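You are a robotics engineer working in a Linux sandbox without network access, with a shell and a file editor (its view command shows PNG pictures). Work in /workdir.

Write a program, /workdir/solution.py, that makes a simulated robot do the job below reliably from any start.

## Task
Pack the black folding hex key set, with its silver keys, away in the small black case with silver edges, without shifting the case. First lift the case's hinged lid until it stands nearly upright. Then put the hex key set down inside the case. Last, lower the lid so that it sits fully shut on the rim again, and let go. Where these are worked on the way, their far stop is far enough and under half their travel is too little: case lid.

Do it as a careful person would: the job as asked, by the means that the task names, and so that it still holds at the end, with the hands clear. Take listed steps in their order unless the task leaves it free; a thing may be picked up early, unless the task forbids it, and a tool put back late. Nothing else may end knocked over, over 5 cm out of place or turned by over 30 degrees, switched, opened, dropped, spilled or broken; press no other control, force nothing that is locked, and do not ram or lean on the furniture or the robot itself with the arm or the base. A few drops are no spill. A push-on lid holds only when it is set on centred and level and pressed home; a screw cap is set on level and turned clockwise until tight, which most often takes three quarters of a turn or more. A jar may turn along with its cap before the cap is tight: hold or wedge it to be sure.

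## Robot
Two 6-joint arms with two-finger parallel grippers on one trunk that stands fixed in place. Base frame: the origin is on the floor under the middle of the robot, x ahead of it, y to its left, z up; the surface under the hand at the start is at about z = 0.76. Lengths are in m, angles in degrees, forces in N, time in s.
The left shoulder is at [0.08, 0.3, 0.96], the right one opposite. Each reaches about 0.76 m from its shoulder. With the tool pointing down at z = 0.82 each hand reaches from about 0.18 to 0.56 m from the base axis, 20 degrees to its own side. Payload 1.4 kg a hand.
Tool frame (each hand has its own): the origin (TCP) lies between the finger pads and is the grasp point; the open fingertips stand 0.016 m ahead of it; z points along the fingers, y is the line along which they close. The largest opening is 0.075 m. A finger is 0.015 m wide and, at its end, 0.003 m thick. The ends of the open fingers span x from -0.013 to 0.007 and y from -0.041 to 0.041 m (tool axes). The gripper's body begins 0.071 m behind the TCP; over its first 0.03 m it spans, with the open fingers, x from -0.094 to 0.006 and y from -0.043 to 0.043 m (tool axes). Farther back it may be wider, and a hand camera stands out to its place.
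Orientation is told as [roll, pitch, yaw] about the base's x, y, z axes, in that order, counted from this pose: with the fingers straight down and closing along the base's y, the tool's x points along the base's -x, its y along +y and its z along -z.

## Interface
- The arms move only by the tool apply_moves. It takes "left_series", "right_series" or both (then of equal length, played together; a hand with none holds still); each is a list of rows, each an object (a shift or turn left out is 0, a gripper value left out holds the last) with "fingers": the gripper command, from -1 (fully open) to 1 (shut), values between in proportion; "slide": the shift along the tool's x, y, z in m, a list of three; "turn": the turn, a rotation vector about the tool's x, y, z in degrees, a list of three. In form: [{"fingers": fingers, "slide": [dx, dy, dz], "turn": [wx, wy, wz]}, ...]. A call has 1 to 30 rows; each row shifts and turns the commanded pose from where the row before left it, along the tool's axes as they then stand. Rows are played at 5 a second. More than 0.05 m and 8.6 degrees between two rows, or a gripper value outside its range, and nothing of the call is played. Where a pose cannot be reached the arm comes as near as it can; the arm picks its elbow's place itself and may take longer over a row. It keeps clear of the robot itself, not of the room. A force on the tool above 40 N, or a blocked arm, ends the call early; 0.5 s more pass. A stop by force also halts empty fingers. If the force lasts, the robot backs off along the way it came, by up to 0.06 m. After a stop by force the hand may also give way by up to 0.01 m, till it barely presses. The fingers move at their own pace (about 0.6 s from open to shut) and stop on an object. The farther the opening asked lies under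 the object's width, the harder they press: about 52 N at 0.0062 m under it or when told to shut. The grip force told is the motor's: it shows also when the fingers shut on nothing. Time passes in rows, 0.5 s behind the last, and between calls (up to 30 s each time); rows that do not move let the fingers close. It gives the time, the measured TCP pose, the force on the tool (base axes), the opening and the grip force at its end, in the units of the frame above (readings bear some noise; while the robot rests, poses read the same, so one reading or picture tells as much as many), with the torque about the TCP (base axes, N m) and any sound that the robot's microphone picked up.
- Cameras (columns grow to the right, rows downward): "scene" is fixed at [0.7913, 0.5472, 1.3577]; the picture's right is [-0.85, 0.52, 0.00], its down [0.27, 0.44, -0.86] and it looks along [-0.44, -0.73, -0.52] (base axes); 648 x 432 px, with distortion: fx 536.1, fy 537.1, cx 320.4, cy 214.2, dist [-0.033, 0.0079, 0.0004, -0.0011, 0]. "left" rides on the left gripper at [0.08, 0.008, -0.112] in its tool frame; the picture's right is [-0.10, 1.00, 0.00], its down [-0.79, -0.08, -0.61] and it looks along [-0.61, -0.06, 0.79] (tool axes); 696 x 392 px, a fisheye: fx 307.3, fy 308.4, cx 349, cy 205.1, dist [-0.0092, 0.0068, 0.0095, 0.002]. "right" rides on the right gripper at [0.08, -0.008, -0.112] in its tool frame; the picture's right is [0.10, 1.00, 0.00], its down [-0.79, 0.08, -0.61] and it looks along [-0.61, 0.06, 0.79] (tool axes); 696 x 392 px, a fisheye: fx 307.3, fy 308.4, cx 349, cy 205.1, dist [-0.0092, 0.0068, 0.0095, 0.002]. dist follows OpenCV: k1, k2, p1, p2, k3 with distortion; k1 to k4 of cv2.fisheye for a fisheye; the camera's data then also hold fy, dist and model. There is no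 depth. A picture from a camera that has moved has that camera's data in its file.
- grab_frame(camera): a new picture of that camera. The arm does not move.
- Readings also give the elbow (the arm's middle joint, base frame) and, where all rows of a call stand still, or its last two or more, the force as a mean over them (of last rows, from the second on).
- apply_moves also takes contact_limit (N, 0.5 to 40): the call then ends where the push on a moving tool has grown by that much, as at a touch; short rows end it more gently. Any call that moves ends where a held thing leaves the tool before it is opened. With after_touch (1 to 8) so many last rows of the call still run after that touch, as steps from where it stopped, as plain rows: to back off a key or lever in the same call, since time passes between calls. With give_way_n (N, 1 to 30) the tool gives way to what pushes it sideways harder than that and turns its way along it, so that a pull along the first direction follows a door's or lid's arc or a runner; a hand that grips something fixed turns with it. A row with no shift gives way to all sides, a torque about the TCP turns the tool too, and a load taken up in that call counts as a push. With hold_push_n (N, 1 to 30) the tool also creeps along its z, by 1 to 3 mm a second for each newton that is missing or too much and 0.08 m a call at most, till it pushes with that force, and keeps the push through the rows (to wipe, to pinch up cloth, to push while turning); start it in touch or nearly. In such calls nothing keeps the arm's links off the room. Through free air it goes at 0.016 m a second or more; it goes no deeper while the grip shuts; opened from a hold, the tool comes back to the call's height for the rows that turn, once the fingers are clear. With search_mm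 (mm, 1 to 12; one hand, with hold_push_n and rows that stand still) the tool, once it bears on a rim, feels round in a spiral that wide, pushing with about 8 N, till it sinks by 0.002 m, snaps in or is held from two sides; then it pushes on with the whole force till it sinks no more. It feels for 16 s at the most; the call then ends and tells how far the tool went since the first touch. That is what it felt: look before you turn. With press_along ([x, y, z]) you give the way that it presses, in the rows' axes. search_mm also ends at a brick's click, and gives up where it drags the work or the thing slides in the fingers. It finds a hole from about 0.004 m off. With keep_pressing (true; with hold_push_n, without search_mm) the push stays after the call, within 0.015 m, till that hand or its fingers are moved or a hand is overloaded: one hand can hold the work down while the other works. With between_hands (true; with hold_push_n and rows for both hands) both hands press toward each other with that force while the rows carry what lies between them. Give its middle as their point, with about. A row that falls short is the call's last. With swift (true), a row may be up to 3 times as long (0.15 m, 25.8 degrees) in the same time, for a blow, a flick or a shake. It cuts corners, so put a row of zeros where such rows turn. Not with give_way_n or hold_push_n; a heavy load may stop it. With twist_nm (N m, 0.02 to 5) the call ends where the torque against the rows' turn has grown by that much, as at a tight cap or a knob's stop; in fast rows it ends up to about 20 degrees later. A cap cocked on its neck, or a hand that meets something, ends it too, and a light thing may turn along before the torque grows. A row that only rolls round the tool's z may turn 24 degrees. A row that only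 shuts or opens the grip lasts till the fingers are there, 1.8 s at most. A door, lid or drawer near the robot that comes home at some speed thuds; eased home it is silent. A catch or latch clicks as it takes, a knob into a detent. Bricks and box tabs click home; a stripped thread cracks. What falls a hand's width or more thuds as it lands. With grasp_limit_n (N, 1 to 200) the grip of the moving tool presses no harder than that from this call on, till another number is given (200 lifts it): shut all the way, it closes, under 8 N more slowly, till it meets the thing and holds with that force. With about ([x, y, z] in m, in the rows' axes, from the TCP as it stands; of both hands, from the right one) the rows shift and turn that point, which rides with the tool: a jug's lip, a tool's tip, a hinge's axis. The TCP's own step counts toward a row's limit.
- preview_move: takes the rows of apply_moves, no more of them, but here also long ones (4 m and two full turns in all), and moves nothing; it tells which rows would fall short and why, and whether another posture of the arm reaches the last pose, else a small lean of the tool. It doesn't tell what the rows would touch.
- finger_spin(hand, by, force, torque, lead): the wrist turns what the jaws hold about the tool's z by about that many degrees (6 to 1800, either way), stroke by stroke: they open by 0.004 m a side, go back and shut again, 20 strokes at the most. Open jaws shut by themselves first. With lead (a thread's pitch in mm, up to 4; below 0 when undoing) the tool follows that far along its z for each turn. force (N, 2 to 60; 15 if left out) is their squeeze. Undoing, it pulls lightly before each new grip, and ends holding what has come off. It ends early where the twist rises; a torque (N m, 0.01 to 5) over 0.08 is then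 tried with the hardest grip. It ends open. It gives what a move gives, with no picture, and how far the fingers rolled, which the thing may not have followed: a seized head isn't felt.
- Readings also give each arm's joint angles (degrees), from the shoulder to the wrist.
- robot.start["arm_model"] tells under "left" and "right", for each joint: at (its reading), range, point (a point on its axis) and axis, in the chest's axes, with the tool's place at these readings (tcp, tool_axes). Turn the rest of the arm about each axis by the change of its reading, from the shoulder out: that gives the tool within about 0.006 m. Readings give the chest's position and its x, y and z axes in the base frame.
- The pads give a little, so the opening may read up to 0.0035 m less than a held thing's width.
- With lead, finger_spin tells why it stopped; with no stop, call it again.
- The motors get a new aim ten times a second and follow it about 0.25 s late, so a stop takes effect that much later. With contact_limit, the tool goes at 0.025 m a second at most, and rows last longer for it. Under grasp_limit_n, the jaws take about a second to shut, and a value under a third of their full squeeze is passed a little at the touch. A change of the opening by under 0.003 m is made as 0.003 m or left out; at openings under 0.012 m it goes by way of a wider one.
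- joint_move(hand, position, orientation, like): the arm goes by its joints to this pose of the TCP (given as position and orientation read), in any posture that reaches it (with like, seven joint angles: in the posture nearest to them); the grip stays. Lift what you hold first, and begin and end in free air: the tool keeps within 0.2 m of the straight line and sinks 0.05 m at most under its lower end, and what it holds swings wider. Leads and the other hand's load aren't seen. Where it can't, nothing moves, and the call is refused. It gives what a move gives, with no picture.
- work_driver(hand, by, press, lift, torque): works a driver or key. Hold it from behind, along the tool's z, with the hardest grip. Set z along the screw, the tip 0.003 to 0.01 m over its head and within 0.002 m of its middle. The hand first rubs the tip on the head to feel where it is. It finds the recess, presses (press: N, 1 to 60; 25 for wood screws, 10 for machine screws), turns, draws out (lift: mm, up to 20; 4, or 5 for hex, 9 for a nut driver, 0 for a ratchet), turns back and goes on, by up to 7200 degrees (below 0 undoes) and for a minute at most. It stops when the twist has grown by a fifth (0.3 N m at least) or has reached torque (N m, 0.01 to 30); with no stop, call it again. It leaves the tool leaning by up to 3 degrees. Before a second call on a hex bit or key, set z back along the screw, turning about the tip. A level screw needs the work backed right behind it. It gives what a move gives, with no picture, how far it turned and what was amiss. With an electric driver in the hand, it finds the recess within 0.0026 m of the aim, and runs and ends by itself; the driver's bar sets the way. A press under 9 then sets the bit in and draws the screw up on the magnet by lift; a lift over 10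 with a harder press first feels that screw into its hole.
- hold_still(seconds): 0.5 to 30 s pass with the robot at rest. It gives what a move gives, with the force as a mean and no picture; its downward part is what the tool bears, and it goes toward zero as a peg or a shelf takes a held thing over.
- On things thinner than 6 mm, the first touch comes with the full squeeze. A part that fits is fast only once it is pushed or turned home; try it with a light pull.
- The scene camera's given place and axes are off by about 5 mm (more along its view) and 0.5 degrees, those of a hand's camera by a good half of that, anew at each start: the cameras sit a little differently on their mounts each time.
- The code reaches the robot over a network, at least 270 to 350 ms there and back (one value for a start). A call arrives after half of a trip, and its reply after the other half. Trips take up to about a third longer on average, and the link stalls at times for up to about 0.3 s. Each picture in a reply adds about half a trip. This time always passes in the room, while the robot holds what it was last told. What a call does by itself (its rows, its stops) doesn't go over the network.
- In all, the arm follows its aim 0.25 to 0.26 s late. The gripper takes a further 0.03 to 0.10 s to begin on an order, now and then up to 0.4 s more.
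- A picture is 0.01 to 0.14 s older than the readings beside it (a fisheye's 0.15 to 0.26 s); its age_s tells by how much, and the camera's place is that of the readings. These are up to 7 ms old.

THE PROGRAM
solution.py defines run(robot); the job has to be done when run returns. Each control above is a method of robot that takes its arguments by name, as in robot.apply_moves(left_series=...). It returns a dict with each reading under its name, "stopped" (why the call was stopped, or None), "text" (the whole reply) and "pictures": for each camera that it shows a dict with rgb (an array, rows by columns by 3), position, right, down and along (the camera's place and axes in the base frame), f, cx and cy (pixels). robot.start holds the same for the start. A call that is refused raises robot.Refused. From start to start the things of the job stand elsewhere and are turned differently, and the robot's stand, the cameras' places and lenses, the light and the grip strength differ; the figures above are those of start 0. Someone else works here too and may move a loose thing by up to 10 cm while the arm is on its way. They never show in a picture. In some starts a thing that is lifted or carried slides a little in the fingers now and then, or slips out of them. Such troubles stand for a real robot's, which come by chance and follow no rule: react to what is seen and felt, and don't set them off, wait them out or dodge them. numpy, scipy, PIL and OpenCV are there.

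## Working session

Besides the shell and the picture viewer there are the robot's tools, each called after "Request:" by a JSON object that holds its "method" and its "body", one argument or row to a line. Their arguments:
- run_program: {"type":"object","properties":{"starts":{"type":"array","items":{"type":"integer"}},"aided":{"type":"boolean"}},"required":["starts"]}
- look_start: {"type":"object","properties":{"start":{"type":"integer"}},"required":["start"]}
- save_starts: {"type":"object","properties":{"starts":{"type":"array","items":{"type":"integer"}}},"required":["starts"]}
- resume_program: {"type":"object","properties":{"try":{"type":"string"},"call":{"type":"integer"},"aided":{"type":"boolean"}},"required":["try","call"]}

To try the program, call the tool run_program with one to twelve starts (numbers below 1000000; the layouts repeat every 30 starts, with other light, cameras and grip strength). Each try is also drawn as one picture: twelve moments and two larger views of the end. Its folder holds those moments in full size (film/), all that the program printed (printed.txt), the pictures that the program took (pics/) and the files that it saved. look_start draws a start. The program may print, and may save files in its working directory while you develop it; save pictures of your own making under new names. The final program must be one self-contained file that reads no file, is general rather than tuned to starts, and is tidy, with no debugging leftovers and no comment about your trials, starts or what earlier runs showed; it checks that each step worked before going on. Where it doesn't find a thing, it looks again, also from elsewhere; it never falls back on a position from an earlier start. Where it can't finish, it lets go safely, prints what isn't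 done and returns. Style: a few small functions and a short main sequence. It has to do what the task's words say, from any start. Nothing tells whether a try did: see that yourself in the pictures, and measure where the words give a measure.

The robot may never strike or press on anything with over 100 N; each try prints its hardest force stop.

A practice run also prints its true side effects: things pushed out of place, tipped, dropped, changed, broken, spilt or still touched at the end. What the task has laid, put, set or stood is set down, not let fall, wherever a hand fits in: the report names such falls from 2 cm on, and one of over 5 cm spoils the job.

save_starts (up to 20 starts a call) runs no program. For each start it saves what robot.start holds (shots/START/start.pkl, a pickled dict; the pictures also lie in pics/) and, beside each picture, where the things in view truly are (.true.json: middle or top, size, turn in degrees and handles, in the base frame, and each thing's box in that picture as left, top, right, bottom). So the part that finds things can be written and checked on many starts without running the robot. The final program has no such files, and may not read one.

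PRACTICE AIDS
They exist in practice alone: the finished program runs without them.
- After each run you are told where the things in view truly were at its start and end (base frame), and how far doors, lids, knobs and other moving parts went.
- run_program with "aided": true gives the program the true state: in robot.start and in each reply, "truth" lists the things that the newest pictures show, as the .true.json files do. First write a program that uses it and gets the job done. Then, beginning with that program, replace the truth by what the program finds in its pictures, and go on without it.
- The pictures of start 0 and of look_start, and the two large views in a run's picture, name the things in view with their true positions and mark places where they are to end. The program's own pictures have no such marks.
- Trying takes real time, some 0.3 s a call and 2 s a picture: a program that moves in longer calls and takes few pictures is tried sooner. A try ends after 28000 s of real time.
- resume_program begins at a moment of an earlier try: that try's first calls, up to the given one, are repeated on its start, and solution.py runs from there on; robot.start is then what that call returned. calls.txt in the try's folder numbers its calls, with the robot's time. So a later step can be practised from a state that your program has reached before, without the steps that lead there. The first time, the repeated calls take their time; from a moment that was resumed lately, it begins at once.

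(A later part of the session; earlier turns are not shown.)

Request:
{"method": "run_program", "body": {
  "starts": [21,24,25,3],
  "aided": true
}}

```text
start 21: the program ran to its end; ended at 666 s after 397 calls; force stops 0; side effects: none; picture: runs/016_start21/film.png
truly, at the start (base frame, m): case lid middle [0.466, -0.167, 0.861], turned to -0.0 degrees (shut 0.0, open 88.0); folding hex key set middle [0.513, 0.016, 0.77], turned 157.0 degrees; instrument case middle [0.466, -0.168, 0.805], turned -142.0 degrees; mode switch middle [0.491, -0.386, 0.823], slid to 0.0 (shut 0.0, open 0.016); cycle key middle [0.518, -0.356, 0.82], slid to -0.0 (shut 0.0, open 0.003); close key middle [0.541, -0.333, 0.82], slid to -0.0 (shut 0.0, open 0.003); printed wedge middle [0.347, -0.204, 0.764], turned -135.0 degrees; open key middle [0.564, -0.31, 0.82], slid to -0.0 (shut 0.0, open 0.003); driver power switch middle [0.52, -0.416, 0.823], slid to 0.0 (shut 0.0, open 0.016); claw driver middle [0.537, -0.368, 0.788], turned -135.0 degrees; steel base plate middle [0.39, -0.491, 0.766], turned -135.0 degrees; thickest hex key middle [0.513, 0.024, 0.779], turned to 3.8 degrees (shut 0.0, open 180.0); thick hex key middle [0.507, 0.019, 0.781], turned to 9.0 degrees (shut 0.0, open 180.0); thin hex key middle [0.501, 0.016, 0.782], turned to 13.0 degrees (shut 0.0, open 180.0); wooden test cylinder middle [0.689, -0.414, 0.815], turned -135.0 degrees; thinnest hex key middle [0.496, 0.013, 0.782], turned to 17.0 degrees (shut 0.0, open 180.0)
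truly, at the end (base frame, m): case lid middle [0.416, -0.112, 0.861], turned to -0.0 degrees (shut 0.0, open 88.0); folding hex key set middle [0.513, 0.016, 0.77], turned 157.0 degrees; instrument case middle [0.415, -0.113, 0.805], turned -142.0 degrees; printed wedge middle [0.347, -0.204, 0.764], turned -135.0 degrees; close key middle [0.541, -0.333, 0.82], slid to -0.0 (shut 0.0, open 0.003); open key middle [0.564, -0.31, 0.82], slid to -0.0 (shut 0.0, open 0.003); cycle key middle [0.518, -0.356, 0.82], slid to -0.0 (shut 0.0, open 0.003); thinnest hex key middle [0.496, 0.013, 0.782], turned to 17.0 degrees (shut 0.0, open 180.0); mode switch middle [0.491, -0.386, 0.823], slid to 0.0 (shut 0.0, open 0.016); thin hex key middle [0.501, 0.016, 0.782], turned to 13.0 degrees (shut 0.0, open 180.0); thick hex key middle [0.507, 0.019, 0.781], turned to 9.0 degrees (shut 0.0, open 180.0); thickest hex key middle [0.513, 0.024, 0.779], turned to 3.8 degrees (shut 0.0, open 180.0); claw driver middle [0.537, -0.368, 0.788], turned -135.0 degrees; driver power switch middle [0.52, -0.416, 0.823], slid to 0.0 (shut 0.0, open 0.016); socket middle [0.631, 0.023, 0.774], turned -135.0 degrees; steel base plate middle [0.39, -0.491, 0.766], turned -135.0 degrees
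truly, parts that move: case lid turns from 0 (shut) to 88 (open) degrees: -0 at the start, -0 to 86.8 on the way, -0 at the end; mode switch slides from 0 (shut) to 16 (open) mm: 0 at the start, 0 to 0 on the way, 0 at the end; cycle key slides from 0 (shut) to 3 (open) mm: -0 at the start, -0 to -0 on the way, -0 at the end; close key slides from 0 (shut) to 3 (open) mm: -0 at the start, -0 to -0 on the way, -0 at the end; open key slides from 0 (shut) to 3 (open) mm: -0 at the start, -0 to -0 on the way, -0 at the end; driver power switch slides from 0 (shut) to 16 (open) mm: 0 at the start, 0 to 0 on the way, 0 at the end; thickest hex key turns from 0 (shut) to 180 (open) degrees: 3.8 at the start, 3.8 to 3.8 on the way, 3.8 at the end; thick hex key turns from 0 (shut) to 180 (open) degrees: 9 at the start, 9 to 9 on the way, 9 at the end

start 24: the program ran to its end; ended at 272 s after 161 calls; force stops 0; side effects: none; picture: runs/016_start24/film.png
truly, at the start (base frame, m): case lid middle [0.636, 0.032, 0.861], turned to -0.0 degrees (shut 0.0, open 88.0); folding hex key set middle [0.711, 0.146, 0.77], turned 177.0 degrees; instrument case middle [0.636, 0.032, 0.805], turned 175.0 degrees; mode switch middle [0.491, -0.386, 0.823], slid to 0.0 (shut 0.0, open 0.016); cycle key middle [0.518, -0.356, 0.82], slid to -0.0 (shut 0.0, open 0.003); close key middle [0.541, -0.333, 0.82], slid to -0.0 (shut 0.0, open 0.003); printed wedge middle [0.347, -0.204, 0.764], turned -135.0 degrees; driver power switch middle [0.52, -0.416, 0.823], slid to 0.0 (shut 0.0, open 0.016); open key middle [0.564, -0.31, 0.82], slid to -0.0 (shut 0.0, open 0.003); claw driver middle [0.537, -0.368, 0.788], turned -135.0 degrees; steel base plate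 middle [0.39, -0.491, 0.766], turned -135.0 degrees; wooden test cylinder middle [0.689, -0.414, 0.815], turned -135.0 degrees; thinnest hex key middle [0.696, 0.138, 0.782], turned to 17.0 degrees (shut 0.0, open 180.0); thin hex key middle [0.7, 0.142, 0.782], turned to 13.0 degrees (shut 0.0, open 180.0); thick hex key middle [0.704, 0.147, 0.781], turned to 9.0 degrees (shut 0.0, open 180.0); thickest hex key middle [0.708, 0.153, 0.779], turned to 3.8 degrees (shut 0.0, open 180.0)
truly, at the end (base frame, m): case lid middle [0.635, 0.009, 0.885], turned to 48.0 degrees (shut 0.0, open 88.0); folding hex key set middle [0.711, 0.146, 0.77], turned 177.0 degrees; instrument case middle [0.637, 0.03, 0.805], turned 173.0 degrees; thinnest hex key middle [0.696, 0.138, 0.782], turned to 17.0 degrees (shut 0.0, open 180.0); thin hex key middle [0.7, 0.142, 0.782], turned to 13.0 degrees (shut 0.0, open 180.0); thick hex key middle [0.704, 0.147, 0.781], turned to 9.0 degrees (shut 0.0, open 180.0); thickest hex key middle [0.708, 0.153, 0.779], turned to 3.8 degrees (shut 0.0, open 180.0); printed wedge middle [0.347, -0.204, 0.764], turned -135.0 degrees; mode switch middle [0.491, -0.386, 0.823], slid to 0.0 (shut 0.0, open 0.016); cycle key middle [0.518, -0.356, 0.82], slid to -0.0 (shut 0.0, open 0.003); close key middle [0.541, -0.333, 0.82], slid to -0.0 (shut 0.0, open 0.003); driver power switch middle [0.52, -0.416, 0.823], slid to 0.0 (shut 0.0, open 0.016); steel base plate middle [0.39, -0.491, 0.766], turned -135.0 degrees; socket middle [0.815, 0.206, 0.774], turned -135.0 degrees; open key middle [0.564, -0.31, 0.82], slid to -0.0 (shut 0.0, open 0.003); claw driver middle [0.537, -0.368, 0.788], turned -135.0 degrees
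truly, parts that move: case lid turns from 0 (shut) to 88 (open) degrees: -0 at the start, -0 to 86.8 on the way, 48 at the end; mode switch slides from 0 (shut) to 16 (open) mm: 0 at the start, 0 to 0 on the way, 0 at the end; cycle key slides from 0 (shut) to 3 (open) mm: -0 at the start, -0 to -0 on the way, -0 at the end; close key slides from 0 (shut) to 3 (open) mm: -0 at the start, -0 to -0 on the way, -0 at the end; driver power switch slides from 0 (shut) to 16 (open) mm: 0 at the start, 0 to 0 on the way, 0 at the end; open key slides from 0 (shut) to 3 (open) mm: -0 at the start, -0 to -0 on the way, -0 at the end; thinnest hex key turns from 0 (shut) to 180 (open) degrees: 17 at the start, 17 to 17 on the way, 17 at the end; thin hex key turns from 0 (shut) to 180 (open) degrees: 13 at the start, 13 to 13 on the way, 13 at the end
Traceback (most recent call last):
  File "solution.py", line 1018, in run
    try: _run(Spy(robot))
         ~~~~^^^^^^^^^^^^
  File "solution.py", line 926, in run
    attempt(bench, turn_lid, OPEN, 7);log('OPENED',state())
    ~~~~~~~^^^^^^^^^^^^^^^^^^^^^^^^^^
  File "solution.py", line 903, in attempt
    raise Unfinished
<run_path>.Unfinished

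start 25: the program ran to its end; ended at 795 s after 445 calls; force stops 0; side effects: meter case was pushed out of place; picture: runs/016_start25/film.png
truly, at the start (base frame, m): case lid middle [0.65, 0.025, 0.861], turned to -0.0 degrees (shut 0.0, open 88.0); folding hex key set middle [0.503, -0.042, 0.77], turned -147.0 degrees; instrument case middle [0.65, 0.025, 0.805], turned 89.0 degrees; mode switch middle [0.526, -0.351, 0.823], slid to 0.0 (shut 0.0, open 0.016); cycle key middle [0.553, -0.321, 0.82], slid to -0.0 (shut 0.0, open 0.003); printed wedge middle [0.383, -0.169, 0.764], turned -135.0 degrees; driver power switch middle [0.556, -0.38, 0.823], slid to 0.0 (shut 0.0, open 0.016); close key middle [0.576, -0.298, 0.82], slid to -0.0 (shut 0.0, open 0.003); steel base plate middle [0.425, -0.456, 0.766], turned -135.0 degrees; claw driver middle [0.573, -0.332, 0.788], turned -135.0 degrees; open key middle [0.6, -0.274, 0.82], slid to -0.0 (shut 0.0, open 0.003); thinnest hex key middle [0.495, -0.057, 0.782], turned to 17.0 degrees (shut 0.0, open 180.0); thin hex key middle [0.496, -0.052, 0.782], turned to 13.0 degrees (shut 0.0, open 180.0); thick hex key middle [0.496, -0.045, 0.781], turned to 9.0 degrees (shut 0.0, open 180.0); thickest hex key middle [0.496, -0.038, 0.779], turned to 3.8 degrees (shut 0.0, open 180.0); wooden test cylinder middle [0.725, -0.378, 0.815], turned -135.0 degrees
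truly, at the end (base frame, m): case lid middle [0.592, 0.006, 0.861], turned to -0.0 degrees (shut 0.0, open 88.0); folding hex key set middle [0.503, -0.042, 0.77], turned -147.0 degrees; instrument case middle [0.592, 0.006, 0.805], turned 85.0 degrees; thin hex key middle [0.496, -0.052, 0.782], turned to 13.0 degrees (shut 0.0, open 180.0); thinnest hex key middle [0.495, -0.057, 0.782], turned to 17.0 degrees (shut 0.0, open 180.0); thick hex key middle [0.496, -0.045, 0.781], turned to 8.9 degrees (shut 0.0, open 180.0); thickest hex key middle [0.495, -0.038, 0.779], turned to 3.7 degrees (shut 0.0, open 180.0); printed wedge middle [0.383, -0.169, 0.764], turned -135.0 degrees; open key middle [0.6, -0.274, 0.82], slid to -0.0 (shut 0.0, open 0.003); close key middle [0.576, -0.298, 0.82], slid to -0.0 (shut 0.0, open 0.003); cycle key middle [0.553, -0.321, 0.82], slid to -0.0 (shut 0.0, open 0.003); claw driver middle [0.573, -0.332, 0.788], turned -135.0 degrees; mode switch middle [0.526, -0.351, 0.823], slid to 0.0 (shut 0.0, open 0.016); socket middle [0.735, 0.185, 0.774], turned -135.0 degrees; driver power switch middle [0.556, -0.38, 0.823], slid to 0.0 (shut 0.0, open 0.016); wooden test cylinder middle [0.725, -0.378, 0.815], turned -135.0 degrees
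truly, parts that move: case lid turns from 0 (shut) to 88 (open) degrees: -0 at the start, -0 to 88 on the way, -0 at the end; mode switch slides from 0 (shut) to 16 (open) mm: 0 at the start, 0 to 0 on the way, 0 at the end; cycle key slides from 0 (shut) to 3 (open) mm: -0 at the start, -0 to -0 on the way, -0 at the end; driver power switch slides from 0 (shut) to 16 (open) mm: 0 at the start, 0 to 0 on the way, 0 at the end; close key slides from 0 (shut) to 3 (open) mm: -0 at the start, -0 to -0 on the way, -0 at the end; open key slides from 0 (shut) to 3 (open) mm: -0 at the start, -0 to -0 on the way, -0 at the end; thinnest hex key turns from 0 (shut) to 180 (open) degrees: 17 at the start, 17 to 17 on the way, 17 at the end; thin hex key turns from 0 (shut) to 180 (open) degrees: 13 at the start, 13 to 13 on the way, 13 at the end

start 3: the program ran to its end; ended at 775 s after 445 calls; force stops 0; side effects: none; picture: runs/016_start3/film.png
truly, at the start (base frame, m): case lid middle [0.565, -0.101, 0.861], turned to -0.0 degrees (shut 0.0, open 88.0); folding hex key set middle [0.348, -0.106, 0.77], turned 48.0 degrees; instrument case middle [0.565, -0.101, 0.805], turned -90.0 degrees; cycle key middle [0.447, -0.356, 0.82], slid to -0.0 (shut 0.0, open 0.003); close key middle [0.47, -0.333, 0.82], slid to -0.0 (shut 0.0, open 0.003); mode switch middle [0.42, -0.386, 0.823], slid to 0.0 (shut 0.0, open 0.016); open key middle [0.494, -0.31, 0.82], slid to -0.0 (shut 0.0, open 0.003); claw driver middle [0.467, -0.368, 0.788], turned -135.0 degrees; driver power switch middle [0.45, -0.416, 0.823], slid to 0.0 (shut 0.0, open 0.016); printed wedge middle [0.276, -0.204, 0.764], turned -135.0 degrees; thickest hex key middle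 [0.356, -0.108, 0.779], turned to 3.8 degrees (shut 0.0, open 180.0); thick hex key middle [0.354, -0.101, 0.781], turned to 9.0 degrees (shut 0.0, open 180.0); thin hex key middle [0.352, -0.095, 0.782], turned to 13.0 degrees (shut 0.0, open 180.0); steel base plate middle [0.319, -0.491, 0.766], turned -135.0 degrees; thinnest hex key middle [0.351, -0.089, 0.782], turned to 17.0 degrees (shut 0.0, open 180.0); wooden test cylinder middle [0.619, -0.414, 0.815], turned -135.0 degrees
truly, at the end (base frame, m): case lid middle [0.563, -0.099, 0.861], turned to -0.0 degrees (shut 0.0, open 88.0); folding hex key set middle [0.348, -0.106, 0.77], turned 48.0 degrees; instrument case middle [0.563, -0.099, 0.805], turned -84.0 degrees; thickest hex key middle [0.356, -0.108, 0.779], turned to 3.8 degrees (shut 0.0, open 180.0); thick hex key middle [0.354, -0.101, 0.781], turned to 9.0 degrees (shut 0.0, open 180.0); thin hex key middle [0.352, -0.095, 0.782], turned to 13.0 degrees (shut 0.0, open 180.0); thinnest hex key middle [0.351, -0.089, 0.782], turned to 17.0 degrees (shut 0.0, open 180.0); open key middle [0.494, -0.31, 0.82], slid to -0.0 (shut 0.0, open 0.003); socket middle [0.579, 0.042, 0.774], turned -135.0 degrees; close key middle [0.47, -0.333, 0.82], slid to -0.0 (shut 0.0, open 0.003); cycle key middle [0.447, -0.356, 0.82], slid to -0.0 (shut 0.0, open 0.003); claw driver middle [0.467, -0.368, 0.788], turned -135.0 degrees; printed wedge middle [0.276, -0.204, 0.764], turned -135.0 degrees; mode switch middle [0.42, -0.386, 0.823], slid to 0.0 (shut 0.0, open 0.016); driver power switch middle [0.45, -0.416, 0.823], slid to 0.0 (shut 0.0, open 0.016); wooden test cylinder middle [0.619, -0.414, 0.815], turned -135.0 degrees
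truly, parts that move: case lid turns from 0 (shut) to 88 (open) degrees: -0 at the start, -0 to 88 on the way, -0 at the end; cycle key slides from 0 (shut) to 3 (open) mm: -0 at the start, -0 to -0 on the way, -0 at the end; close key slides from 0 (shut) to 3 (open) mm: -0 at the start, -0 to -0 on the way, -0 at the end; mode switch slides from 0 (shut) to 16 (open) mm: 0 at the start, 0 to 0 on the way, 0 at the end; open key slides from 0 (shut) to 3 (open) mm: -0 at the start, -0 to -0 on the way, -0 at the end; driver power switch slides from 0 (shut) to 16 (open) mm: 0 at the start, 0 to 0 on the way, 0 at the end; thickest hex key turns from 0 (shut) to 180 (open) degrees: 3.8 at the start, 3.8 to 3.8 on the way, 3.8 at the end; thick hex key turns from 0 (shut) to 180 (open) degrees: 9 at the start, 9 to 9 on the way, 9 at the end
```

```bash
cd /workdir/runs; python3 ../dev/sl.py 016_*; wc -l ../solution.py
```

```text
== 016_start21
[3] CYCLE 0 6 0.003 lid 
 5 pinch l p60 g48 -0->-0 d[ 10. -73.] y-1 z0 [the case was not where it had been]
 18 pinch l p60 g48 -0->35 d[-0.  1.] y0 z0 [the held thing left the tool]
 41 lift l p8 g86 35->85 d[0. 0.] y0 z0 
 66 push r p56 g-3 85->-0 d[0. 0.] y0 z0 
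[96] CYCLE 1 12 0.003 li
 100 pinch l p60 g48 -0->48 d[-2. -1.] y0 z0 
 128 lift l p16 g86 48->86 d[0. 0.] y0 z0 
 151 push r p54 g-3 86->-0 d[-1. -1.] y0 z0 
[181] CYCLE 2 6 0.001 li
 185 pinch l p60 g48 -0->32 d[0. 0.] y0 z2 
 212 lift l p7 g86 32->86 d[0. 0.] y0 z0 
 238 push r p54 g-3 86->-0 d[0. 0.] y0 z1 
 272 push l p74 g-3 -0->-0 d[0. 0.] y0 z0 
 293 push r p88 g-3 -0->-0 d[0. 0.] y0 z0 
[310] CYCLE 3 12 0.001 l
 314 pinch l p60 g48 -0->48 d[-1. -2.] y1 z0 
 343 lift l p15 g86 48->87 d[0. 0.] y0 z0 
 367 push r p53 g-3 87->-0 d[0. 0.] y0 z0 
[397] end lid -0 case [6.3 -74.7 0.0] y0 hex [-156.6 -41.3 10.0] y-61 t0
== 016_start24
[3] CYCLE 0 6 0.003 lid 
 5 hook l p12 g48 -0->30 d[-1.  1.] y-1 z0 
 34 lift l p-0 g86 30->87 d[0. 0.] y0 z0 
 60 push r p29 g-3 87->-0 d[0. 0.] y0 z0 
[94] CYCLE 1 12 0.003 li
 98 hook l p12 g48 -0->48 d[-0.  1.] y-1 z0 
 153 lift l p-4 g86 48->48 d[0. 0.] y0 z0 [it found no way there; nothing moved]
[155] Traceback (most recent call last):
[155] end lid 48 case [-1.2 1.9 0.0] y-2 hex [-59.3 -124.2 10.0] y4 t0
== 016_start25
[3] CYCLE 0 6 0.003 lid 
 8 pinch r p-58 g48 -0->46 d[-2.  1.] y0 z0 
 37 pinch l p-62 g86 46->72 d[ 4. 21.] y0 z4 
 63 pinch r p-63 g86 72->83 d[0. 1.] y0 z0 
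 83 pinch l p-64 g86 83->83 d[-1.  1.] y1 z0 
 102 push r p52 g-3 83->-0 d[-2.  3.] y-1 z0 
[133] CYCLE 1 12 0.003 l
 136 pinch r p-52 g48 -0->44 d[-3. -2.] y0 z0 
 163 pinch r p-60 g86 44->78 d[-5.  7.] y0 z2 
 193 pinch r p-63 g86 78->86 d[0. 1.] y0 z0 
 211 push r p49 g-3 86->-0 d[-2.  1.] y-1 z1 
[242] CYCLE 2 6 0.001 li
 245 pinch r p-49 g48 -0->46 d[-2.  3.] y0 z0 
 273 pinch l p-61 g86 46->81 d[3. 6.] y1 z4 
 298 push r p52 g-3 81->-0 d[-1.  2.] y0 z1 
[327] CYCLE 3 12 0.001 l
 330 pinch r p-47 g48 -0->45 d[-3.  2.] y0 z0 
 357 pinch r p-60 g86 45->80 d[-5.  8.] y0 z1 
 383 pinch r p-34 g48 80->80 d[0. 0.] y0 z0 [the case was not where it had been]
 391 lift r p24 g86 84->88 d[-1.  2.] y-2 z3 
 412 push r p44 g-3 88->-0 d[0. 0.] y0 z0 
[445] end lid -0 case [-20.0 57.7 0.0] y-4 hex [-55.6 84.5 10.0] y128 t0
== 016_start3
[3] CYCLE 0 6 0.003 lid 
 5 pinch r p58 g48 -0->32 d[-1. -4.] y2 z0 [the held thing left the tool]
 26 lift l p-2 g86 32->87 d[1. 0.] y0 z0 
 51 pinch r p48 g46 87->34 d[-1.  0.] y1 z0 
 75 push r p70 g-3 34->-0 d[0. 0.] y0 z0 
 102 push r p56 g-3 -0->-0 d[0. 0.] y0 z0 
[119] CYCLE 1 12 0.003 l
 122 pinch r p59 g48 -0->49 d[ 0. -3.] y1 z0 
 149 lift l p-1 g86 49->88 d[0. 0.] y0 z0 
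 172 pinch r p47 g46 88->38 d[-1.  0.] y1 z0 
 196 push r p70 g-3 38->-0 d[0. 0.] y0 z0 
[218] CYCLE 2 6 0.001 li
 221 pinch r p59 g48 -0->50 d[0. 0.] y0 z0 
 248 lift l p-1 g86 50->88 d[0. 0.] y0 z0 
 272 pinch r p48 g47 88->37 d[0. 0.] y0 z0 
 297 push r p69 g-3 37->-0 d[0. 0.] y0 z0 
[320] CYCLE 3 12 0.001 l
 323 pinch r p59 g48 -0->48 d[-1. -1.] y0 z0 
 351 lift l p-1 g86 48->87 d[0. 1.] y0 z0 
 376 pinch r p47 g46 87->20 d[1. 5.] y1 z3 
 406 push r p65 g-3 20->20 d[0. 0.] y0 z0 [the case was not where it had been]
 416 push r p73 g-3 20->20 d[0. 0.] y0 z0 [the case was not where it had been]
 426 push r p64 g-3 20->-0 d[0. 0.] y0 z0 
[445] end lid -0 case [-2.0 -2.0 0.0] y6 hex [-15.5 -214.6 10.0] y132 t0
1021 ../solution.py
```

```bash
cd /workdir/runs; sed -n '/^\[12[5-9]\]/,/^\[155\]/p' 016_start24/log.txt | cut -c1-130 | sed 's/lid.*//' | grep -v move | head -24; sed -n '/^\[37\]/,/^\[63\]/p' 016_start25/log.txt | sed 's/hex \[.*//' | cut -c1-140;  sed -n '/^\[163\]/,/^\[186\]/p' 016_start25/log.txt | sed 's/hex \[.*//' | cut -c1-140 | tail -16; grep -h "case [0-9]* q0.[0-4]" 016_*/log.txt | sed 's/hex \[.*//'
```

```text
[125] l case 12 q0.79 [0.79] [3.8 -1.5 0.1 0.5 -0.1 -0.0 0.1 -7.1] a47.9 
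[125] plan lift left 0.1 86.0 [-24.1 -4.0 -84.6 -0.1 0.3 0.0]
[126] l grip 0.075 {} -> 0.075 
[127] l travel [-13.0 26.0 86.0 10.0 -18.0 -86.0] [0.1 0.7 -0.3 0.4 -0.1 0.3]
[128] l case 12 q0.77 [0.77] [1.2 0.2 0.3 -0.2 -0.0 -0.2 -0.0 -7.2] a47.8 
[128] plan lift left 0.1 86.0 [-24.1 -4.0 -84.6 -0.1 0.3 0.0]
[129] l grip 0 {} -> 0.0 
[130] plan lift left 0.1 86.0 [-24.1 -4.0 -84.6 -0.1 0.3 0.0]
[131] l grip 0.075 {} -> 0.0745 
[132] l travel [-12.0 26.0 86.0 10.0 -18.0 -86.0] [0.0 -0.8 0.3 0.1 0.0 -0.0]
[133] l case 12 q0.78 [0.78] [-1.3 0.1 -0.1 -0.1 -0.0 0.0 -0.0 -7.2] a47.8 
[133] plan lift left 0.1 86.0 [-24.1 -4.0 -84.6 -0.1 0.3 0.0]
[134] l grip 0 {} -> 0.0 
[135] plan lift left 0.1 86.0 [-24.1 -4.0 -84.6 -0.1 0.3 0.0]
[136] l grip 0.075 {} -> 0.075 
[137] l travel [-12.0 26.0 86.0 10.0 -18.0 -86.0] [0.1 -0.8 -0.1 0.1 0.0 0.1]
[138] l case 12 q0.79 [0.79] [1.3 0.4 -1.4 0.1 -0.0 0.0 0.0 -7.3] a47.7 
[138] plan lift left 0.1 86.0 [-24.1 -4.0 -84.6 -0.1 0.3 0.0]
[139] l grip 0 {} -> 0.0 
[140] plan lift left 0.1 86.0 [-24.1 -4.0 -84.6 -0.1 0.3 0.0]
[141] l grip 0.075 {} -> 0.0747 
[142] l travel [-12.0 26.0 86.0 10.0 -18.0 -86.0] [-0.0 -0.7 0.3 0.3 0.0 -0.1]
[143] l case 12 q0.78 [0.77] [-0.7 0.2 1.1 0.0 -0.0 -0.0 -0.0 -7.2] a47.8 
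[143] plan lift left 0.1 86.0 [-24.1 -4.0 -84.6 -0.1 0.3 0.0]
[37] l case 12 q0.88 [0.88] [7.0 -17.4 -10.3 0.8 -2.7 -4.7 0.6 -11.5] a43.5 lid 46 case [-2.0 1.0 0.0] y0 
[37] plan pinch left 1.6 86.0 [-0.1 -62.3 0.9 0.0 0.0 0.0]
[38] l grip 0.034 {} -> 0.0344 lid 46 case [-2.0 1.0 0.0] y0 
[39] l travel [-37.0 47.0 51.0 7.0 32.0 -18.0] [0.0 -0.7 -0.4 0.4 -0.5 0.2]
[40]   move [-0.1 2.3 -6.6] 34.4 [-8.2 5.4 0.0] lid 46 case [-2.0 1.0 0.0] y0 
[41] l case 3 q0.76 [] [-3.7 1.0 8.2 0.6 -0.4 0.3 0.4 1.3] a44.8 lid 46 case [-2.0 1.0 0.0] y0 
[42]   move [0.6 -0.1 0.1] 34.4 [-6.0 4.0 -1.3] lid 46 case [-2.0 1.0 0.0] y0 
[43] l case 3 q0.81 [] [-0.2 -0.5 0.6 -0.0 -0.2 0.0 -0.0 0.2] a45.0 lid 46 case [-2.0 1.0 0.0] y0 
[45]   move [-0.6 -3.2 1.2] 34.4 [-11.6 8.4 -1.1] lid 46 case [-2.0 1.0 0.0] y0 
[46]   move [1.4 0.1 1.1] 34.4 [-6.5 3.0 -0.7] lid 45 case [-2.0 1.0 0.0] y0 
[47] l grip 0 {'force': 6} -> 0.0196 lid 45 case [-2.0 1.0 0.0] y0 
[48]   move [2.7 -1.3 -2.3] 19.6 [7.5 -4.9 -1.1] lid 46 case [-1.1 3.0 1.0] y0 
[49]   move [-2.2 -0.9 -2.6] 19.6 [6.8 -4.4 -0.8] lid 46 case [-0.1 6.0 2.0] y0 
[50]   move [-0.3 -0.7 -4.3] 20.0 [7.4 -5.2 -0.5] lid 47 case [-0.1 8.0 4.0] y0 
[51]   move [-1.1 2.1 -3.4] 20.0 [8.1 -4.7 0.1] lid 56 case [2.8 11.1 1.0] y0 
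[52]   move [0.2 2.6 -3.1] 20.0 [5.8 -3.7 -1.3] lid 63 case [3.8 14.1 0.0] y0 
[53]   move [-0.5 2.1 -1.7] 20.0 [7.7 -4.1 -1.7] lid 67 case [2.7 16.0 0.0] y0 
[54]   move [0.7 1.3 -1.1] 20.0 [6.9 -4.0 -1.0] lid 70 case [1.7 20.0 0.0] y0 
[55]   move [-1.0 0.6 0.4] 20.0 [6.5 -3.5 -1.7] lid 72 case [1.6 22.0 0.0] y0 
[56] l grip 0.034 {} -> 0.0336 lid 72 case [1.6 22.0 0.0] y0 
[57]   move [0.7 -5.0 12.8] 33.6 [5.1 -4.4 -0.1] lid 72 case [1.6 22.0 0.0] y0 
[58] l travel [-34.0 28.0 64.0 29.0 17.0 -22.0] [-0.1 0.7 0.5 -0.9 0.3 -0.0]
[59] l case 12 q0.85 [0.85] [-20.3 -0.5 -5.3 -0.1 0.3 0.0 -0.0 1.6] a71.6 lid 72 case [1.6 22.0 0.0] y0 
[59] l grip 0.034 {} -> 0.0336 lid 72 case [1.6 22.0 0.0] y0 
[59] plan pinch right 1.6 86.0 [0.1 -64.1 0.8 0.0 0.0 0.0]
[60] r grip 0.075 {} -> 0.0748 lid 72 case [1.6 22.0 0.0] y0 
[62] r travel [35.0 25.0 72.0 21.0 -12.0 20.0] [0.1 -0.5 0.7 -1.0 0.1 -0.0]
[63] r case 12 q0.70 [0.7] [-7.5 17.8 3.1 -0.9 0.5 -0.1 -0.0 -11.4] a72.6 lid 72 case [1.6 22.0 0.0] y0 
[173] r grip 0 {'force': 12} -> 0.0196 lid 44 case [-5.4 24.9 0.0] y0 
[174]   move [3.7 1.5 -2.0] 19.6 [7.0 4.7 -0.1] lid 44 case [-5.5 25.9 0.0] y0 
[175]   move [0.4 1.3 -1.2] 19.6 [6.6 4.7 -0.7] lid 46 case [-6.5 27.9 1.0] y0 
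[176]   move [-2.9 0.3 -3.2] 19.6 [7.4 5.3 -0.4] lid 48 case [-7.5 29.9 2.0] y0 
[177]   move [0.5 -1.6 -1.7] 19.6 [5.9 4.5 -0.9] lid 60 case [-9.5 29.8 0.0] y0 
[178]   move [-1.2 -1.7 -2.5] 19.2 [0.1 0.0 -2.3] lid 65 case [-9.5 30.8 0.0] y0 
[179]   move [-0.5 -1.2 -2.1] 19.6 [5.4 4.9 -1.1] lid 71 case [-9.6 31.8 0.0] y0 
[180]   move [-1.0 -1.4 -0.2] 19.6 [5.8 3.0 -1.9] lid 78 case [-9.6 31.8 0.0] y0 
[181]   move [1.9 -0.5 -0.7] 19.6 [7.1 3.4 0.2] lid 78 case [-9.6 31.8 0.0] y0 
[182] r grip 0.034 {} -> 0.0336 lid 78 case [-9.6 31.8 0.0] y0 
[183]   move [1.7 4.2 9.5] 33.6 [5.1 3.3 0.9] lid 78 case [-9.6 31.8 0.0] y0 
[184] r travel [37.0 22.0 73.0 23.0 -13.0 25.0] [0.2 0.6 0.8 -1.1 -0.3 -0.4]
[185] r case 12 q0.93 [0.85] [-4.8 -4.0 -5.1 -1.1 0.2 -0.2 -0.1 -5.3] a78.7 lid 78 case [-9.6 31.8 0.0] y0 
[185] r grip 0.034 {} -> 0.0336 lid 78 case [-9.6 31.8 0.0] y0 
[185] plan lift right 1.5 86.0 [62.4 15.5 -1.8 0.1 0.7 -0.0]
[186] r grip 0.075 {} -> 0.0752 lid 78 case [-9.6 31.8 0.0] y0 
[9] l case 3 q0.22 [] [-4.0 -3.0 -7.2 0.2 0.6 -0.2 -0.2 0.0] a0.0 lid -0 case [10.4 -72.8 0.0] y-1 
[13] l case 12 q0.39 [] [-36.8 36.1 -10.5 -0.8 -0.1 -0.9 -0.1 0.0] a0.0 lid -0 case [10.4 -72.8 0.0] y-1 
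[289] l case 12 q0.47 [0.47] [0.0 1.8 0.7 -0.1 -0.2 -0.1 -0.0 -10.0] a2.0 lid -0 case [7.6 -73.2 0.0] y-1 
[299] r case 3 q0.49 [] [0.3 -1.3 -0.4 -0.2 0.1 -0.1 -0.1 1.2] a2.3 lid -0 case [7.6 -73.2 0.0] y-1 
[68] r case 3 q0.48 [] [-0.6 0.2 0.3 0.1 -0.0 -0.1 0.1 0.3] a84.6 lid 87 case [-1.1 0.9 0.0] y-1 
[5] r case 12 q0.32 [] [6.6 15.1 7.2 -0.9 6.3 -3.9 -1.4 0.0] a0.0 lid -0 case [0.0 0.0 0.0] y0 
[14] r case 3 q0.47 [] [-1.8 -2.6 5.8 -0.0 0.0 0.0 0.1 0.0] a0.0 lid -0 case [0.0 0.0 0.0] y0 
[16] r case 3 q0.46 [] [-0.0 -0.2 -0.2 -0.0 -0.0 -0.0 0.0 0.0] a0.0 lid -0 case [0.0 0.0 0.0] y0 
[142] r case 3 q0.46 [] [0.5 1.3 0.7 0.0 -0.0 0.1 -0.0 0.0] a-0.4 lid -0 case [-1.5 27.0 0.0] y0 
[190] r case 12 q0.42 [0.38] [0.3 0.6 -10.6 1.9 -0.4 0.0 0.2 5.8] a75.8 lid 78 case [-9.6 31.8 0.0] y0 
[191] search case 0 q0.30 [606.2 35.8 759.9 268.8 0.1 0.0 0.0 0.0]
[191] search case 12 q0.31 [607.9 -279.2 760.1 -45.5 -0.1 -0.0 0.1 17.9]
[191] search case 25 q0.28 [609.7 -287.8 760.0 -45.7 0.0 -0.0 0.0 26.0]
[191] search case 40 q0.25 [602.1 13.1 760.0 75.5 -0.0 -0.0 -0.0 39.5]
[387] r case 3 q0.14 [] [-8.9 4.6 -1.7 0.7 -0.0 0.3 0.6 -1.1] a-0.8 lid 80 case [-20.0 54.7 0.0] y0 
[155] l case 3 q0.49 [] [-2.0 2.7 -1.5 0.4 0.2 0.1 0.3 -3.3] a45.7 lid 49 case [-1.0 -7.0 0.0] y4 
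[412] r case 3 q0.42 [] [1.9 1.7 -9.3 0.1 -0.0 -0.8 0.1 -4.8] a16.0 lid 20 case [-2.0 -2.0 0.0] y6 
[420] r case 3 q0.48 [] [3.6 2.5 1.7 -0.3 0.1 -0.2 -0.1 0.2] a20.6 lid 20 case [-2.0 -2.0 0.0] y6 
[422] r case 3 q0.29 [] [1.5 1.1 -1.7 0.0 0.1 -0.1 0.0 -1.2] a19.5 lid 20 case [-2.0 -2.0 0.0] y6 
```

```bash
cd /workdir; ls; ls dev runs; wc -l dev/p*.py dev/d1.py; cat dev/build.py
```

```text
dev
pics
runs
shots
solution.py
start0
viz
dev:
arm.py
build.py
common.py
d1.py
dbg.py
dims0.pkl
dims1.pkl
e1.py
e2.py
e3.py
e4.py
find.py
fing.pkl
fing2.pkl
kin.py
lay.py
lib0.py
models.py
mont.py
ov.py
p1.py
p2.py
p3.py
p4.py
sl.py
t1.pkl
t1.py
t10.py
t11.py
t12.py
t13.py
t2.py
t3.py
t4.py
t5.py
t6.py
t7.py
t8.py
t9.py
vis.py
x1.py
x2.py

runs:
003_start16
004_start16
005_start14
006_start22
007_start21
008_start21
009_start3
010_start13
010_start18
011_start50
011_start8
012_start21
012_start23
013_start21
014_start21
015_start11
015_start21
015_start8
016_start21
016_start24
016_start25
016_start3
  304 dev/p1.py
  208 dev/p2.py
  211 dev/p3.py
  188 dev/p4.py
   92 dev/d1.py
 1003 total
import sys,re
out=''
for f in sys.argv[1:]:
    out+=re.sub(r'^from (vis|models|find|arm|plan|core) import \*\n','',open('/workdir/dev/'+f+'.py').read(),flags=re.M)+'\n'
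open('/workdir/solution.py','w').write(out)
```

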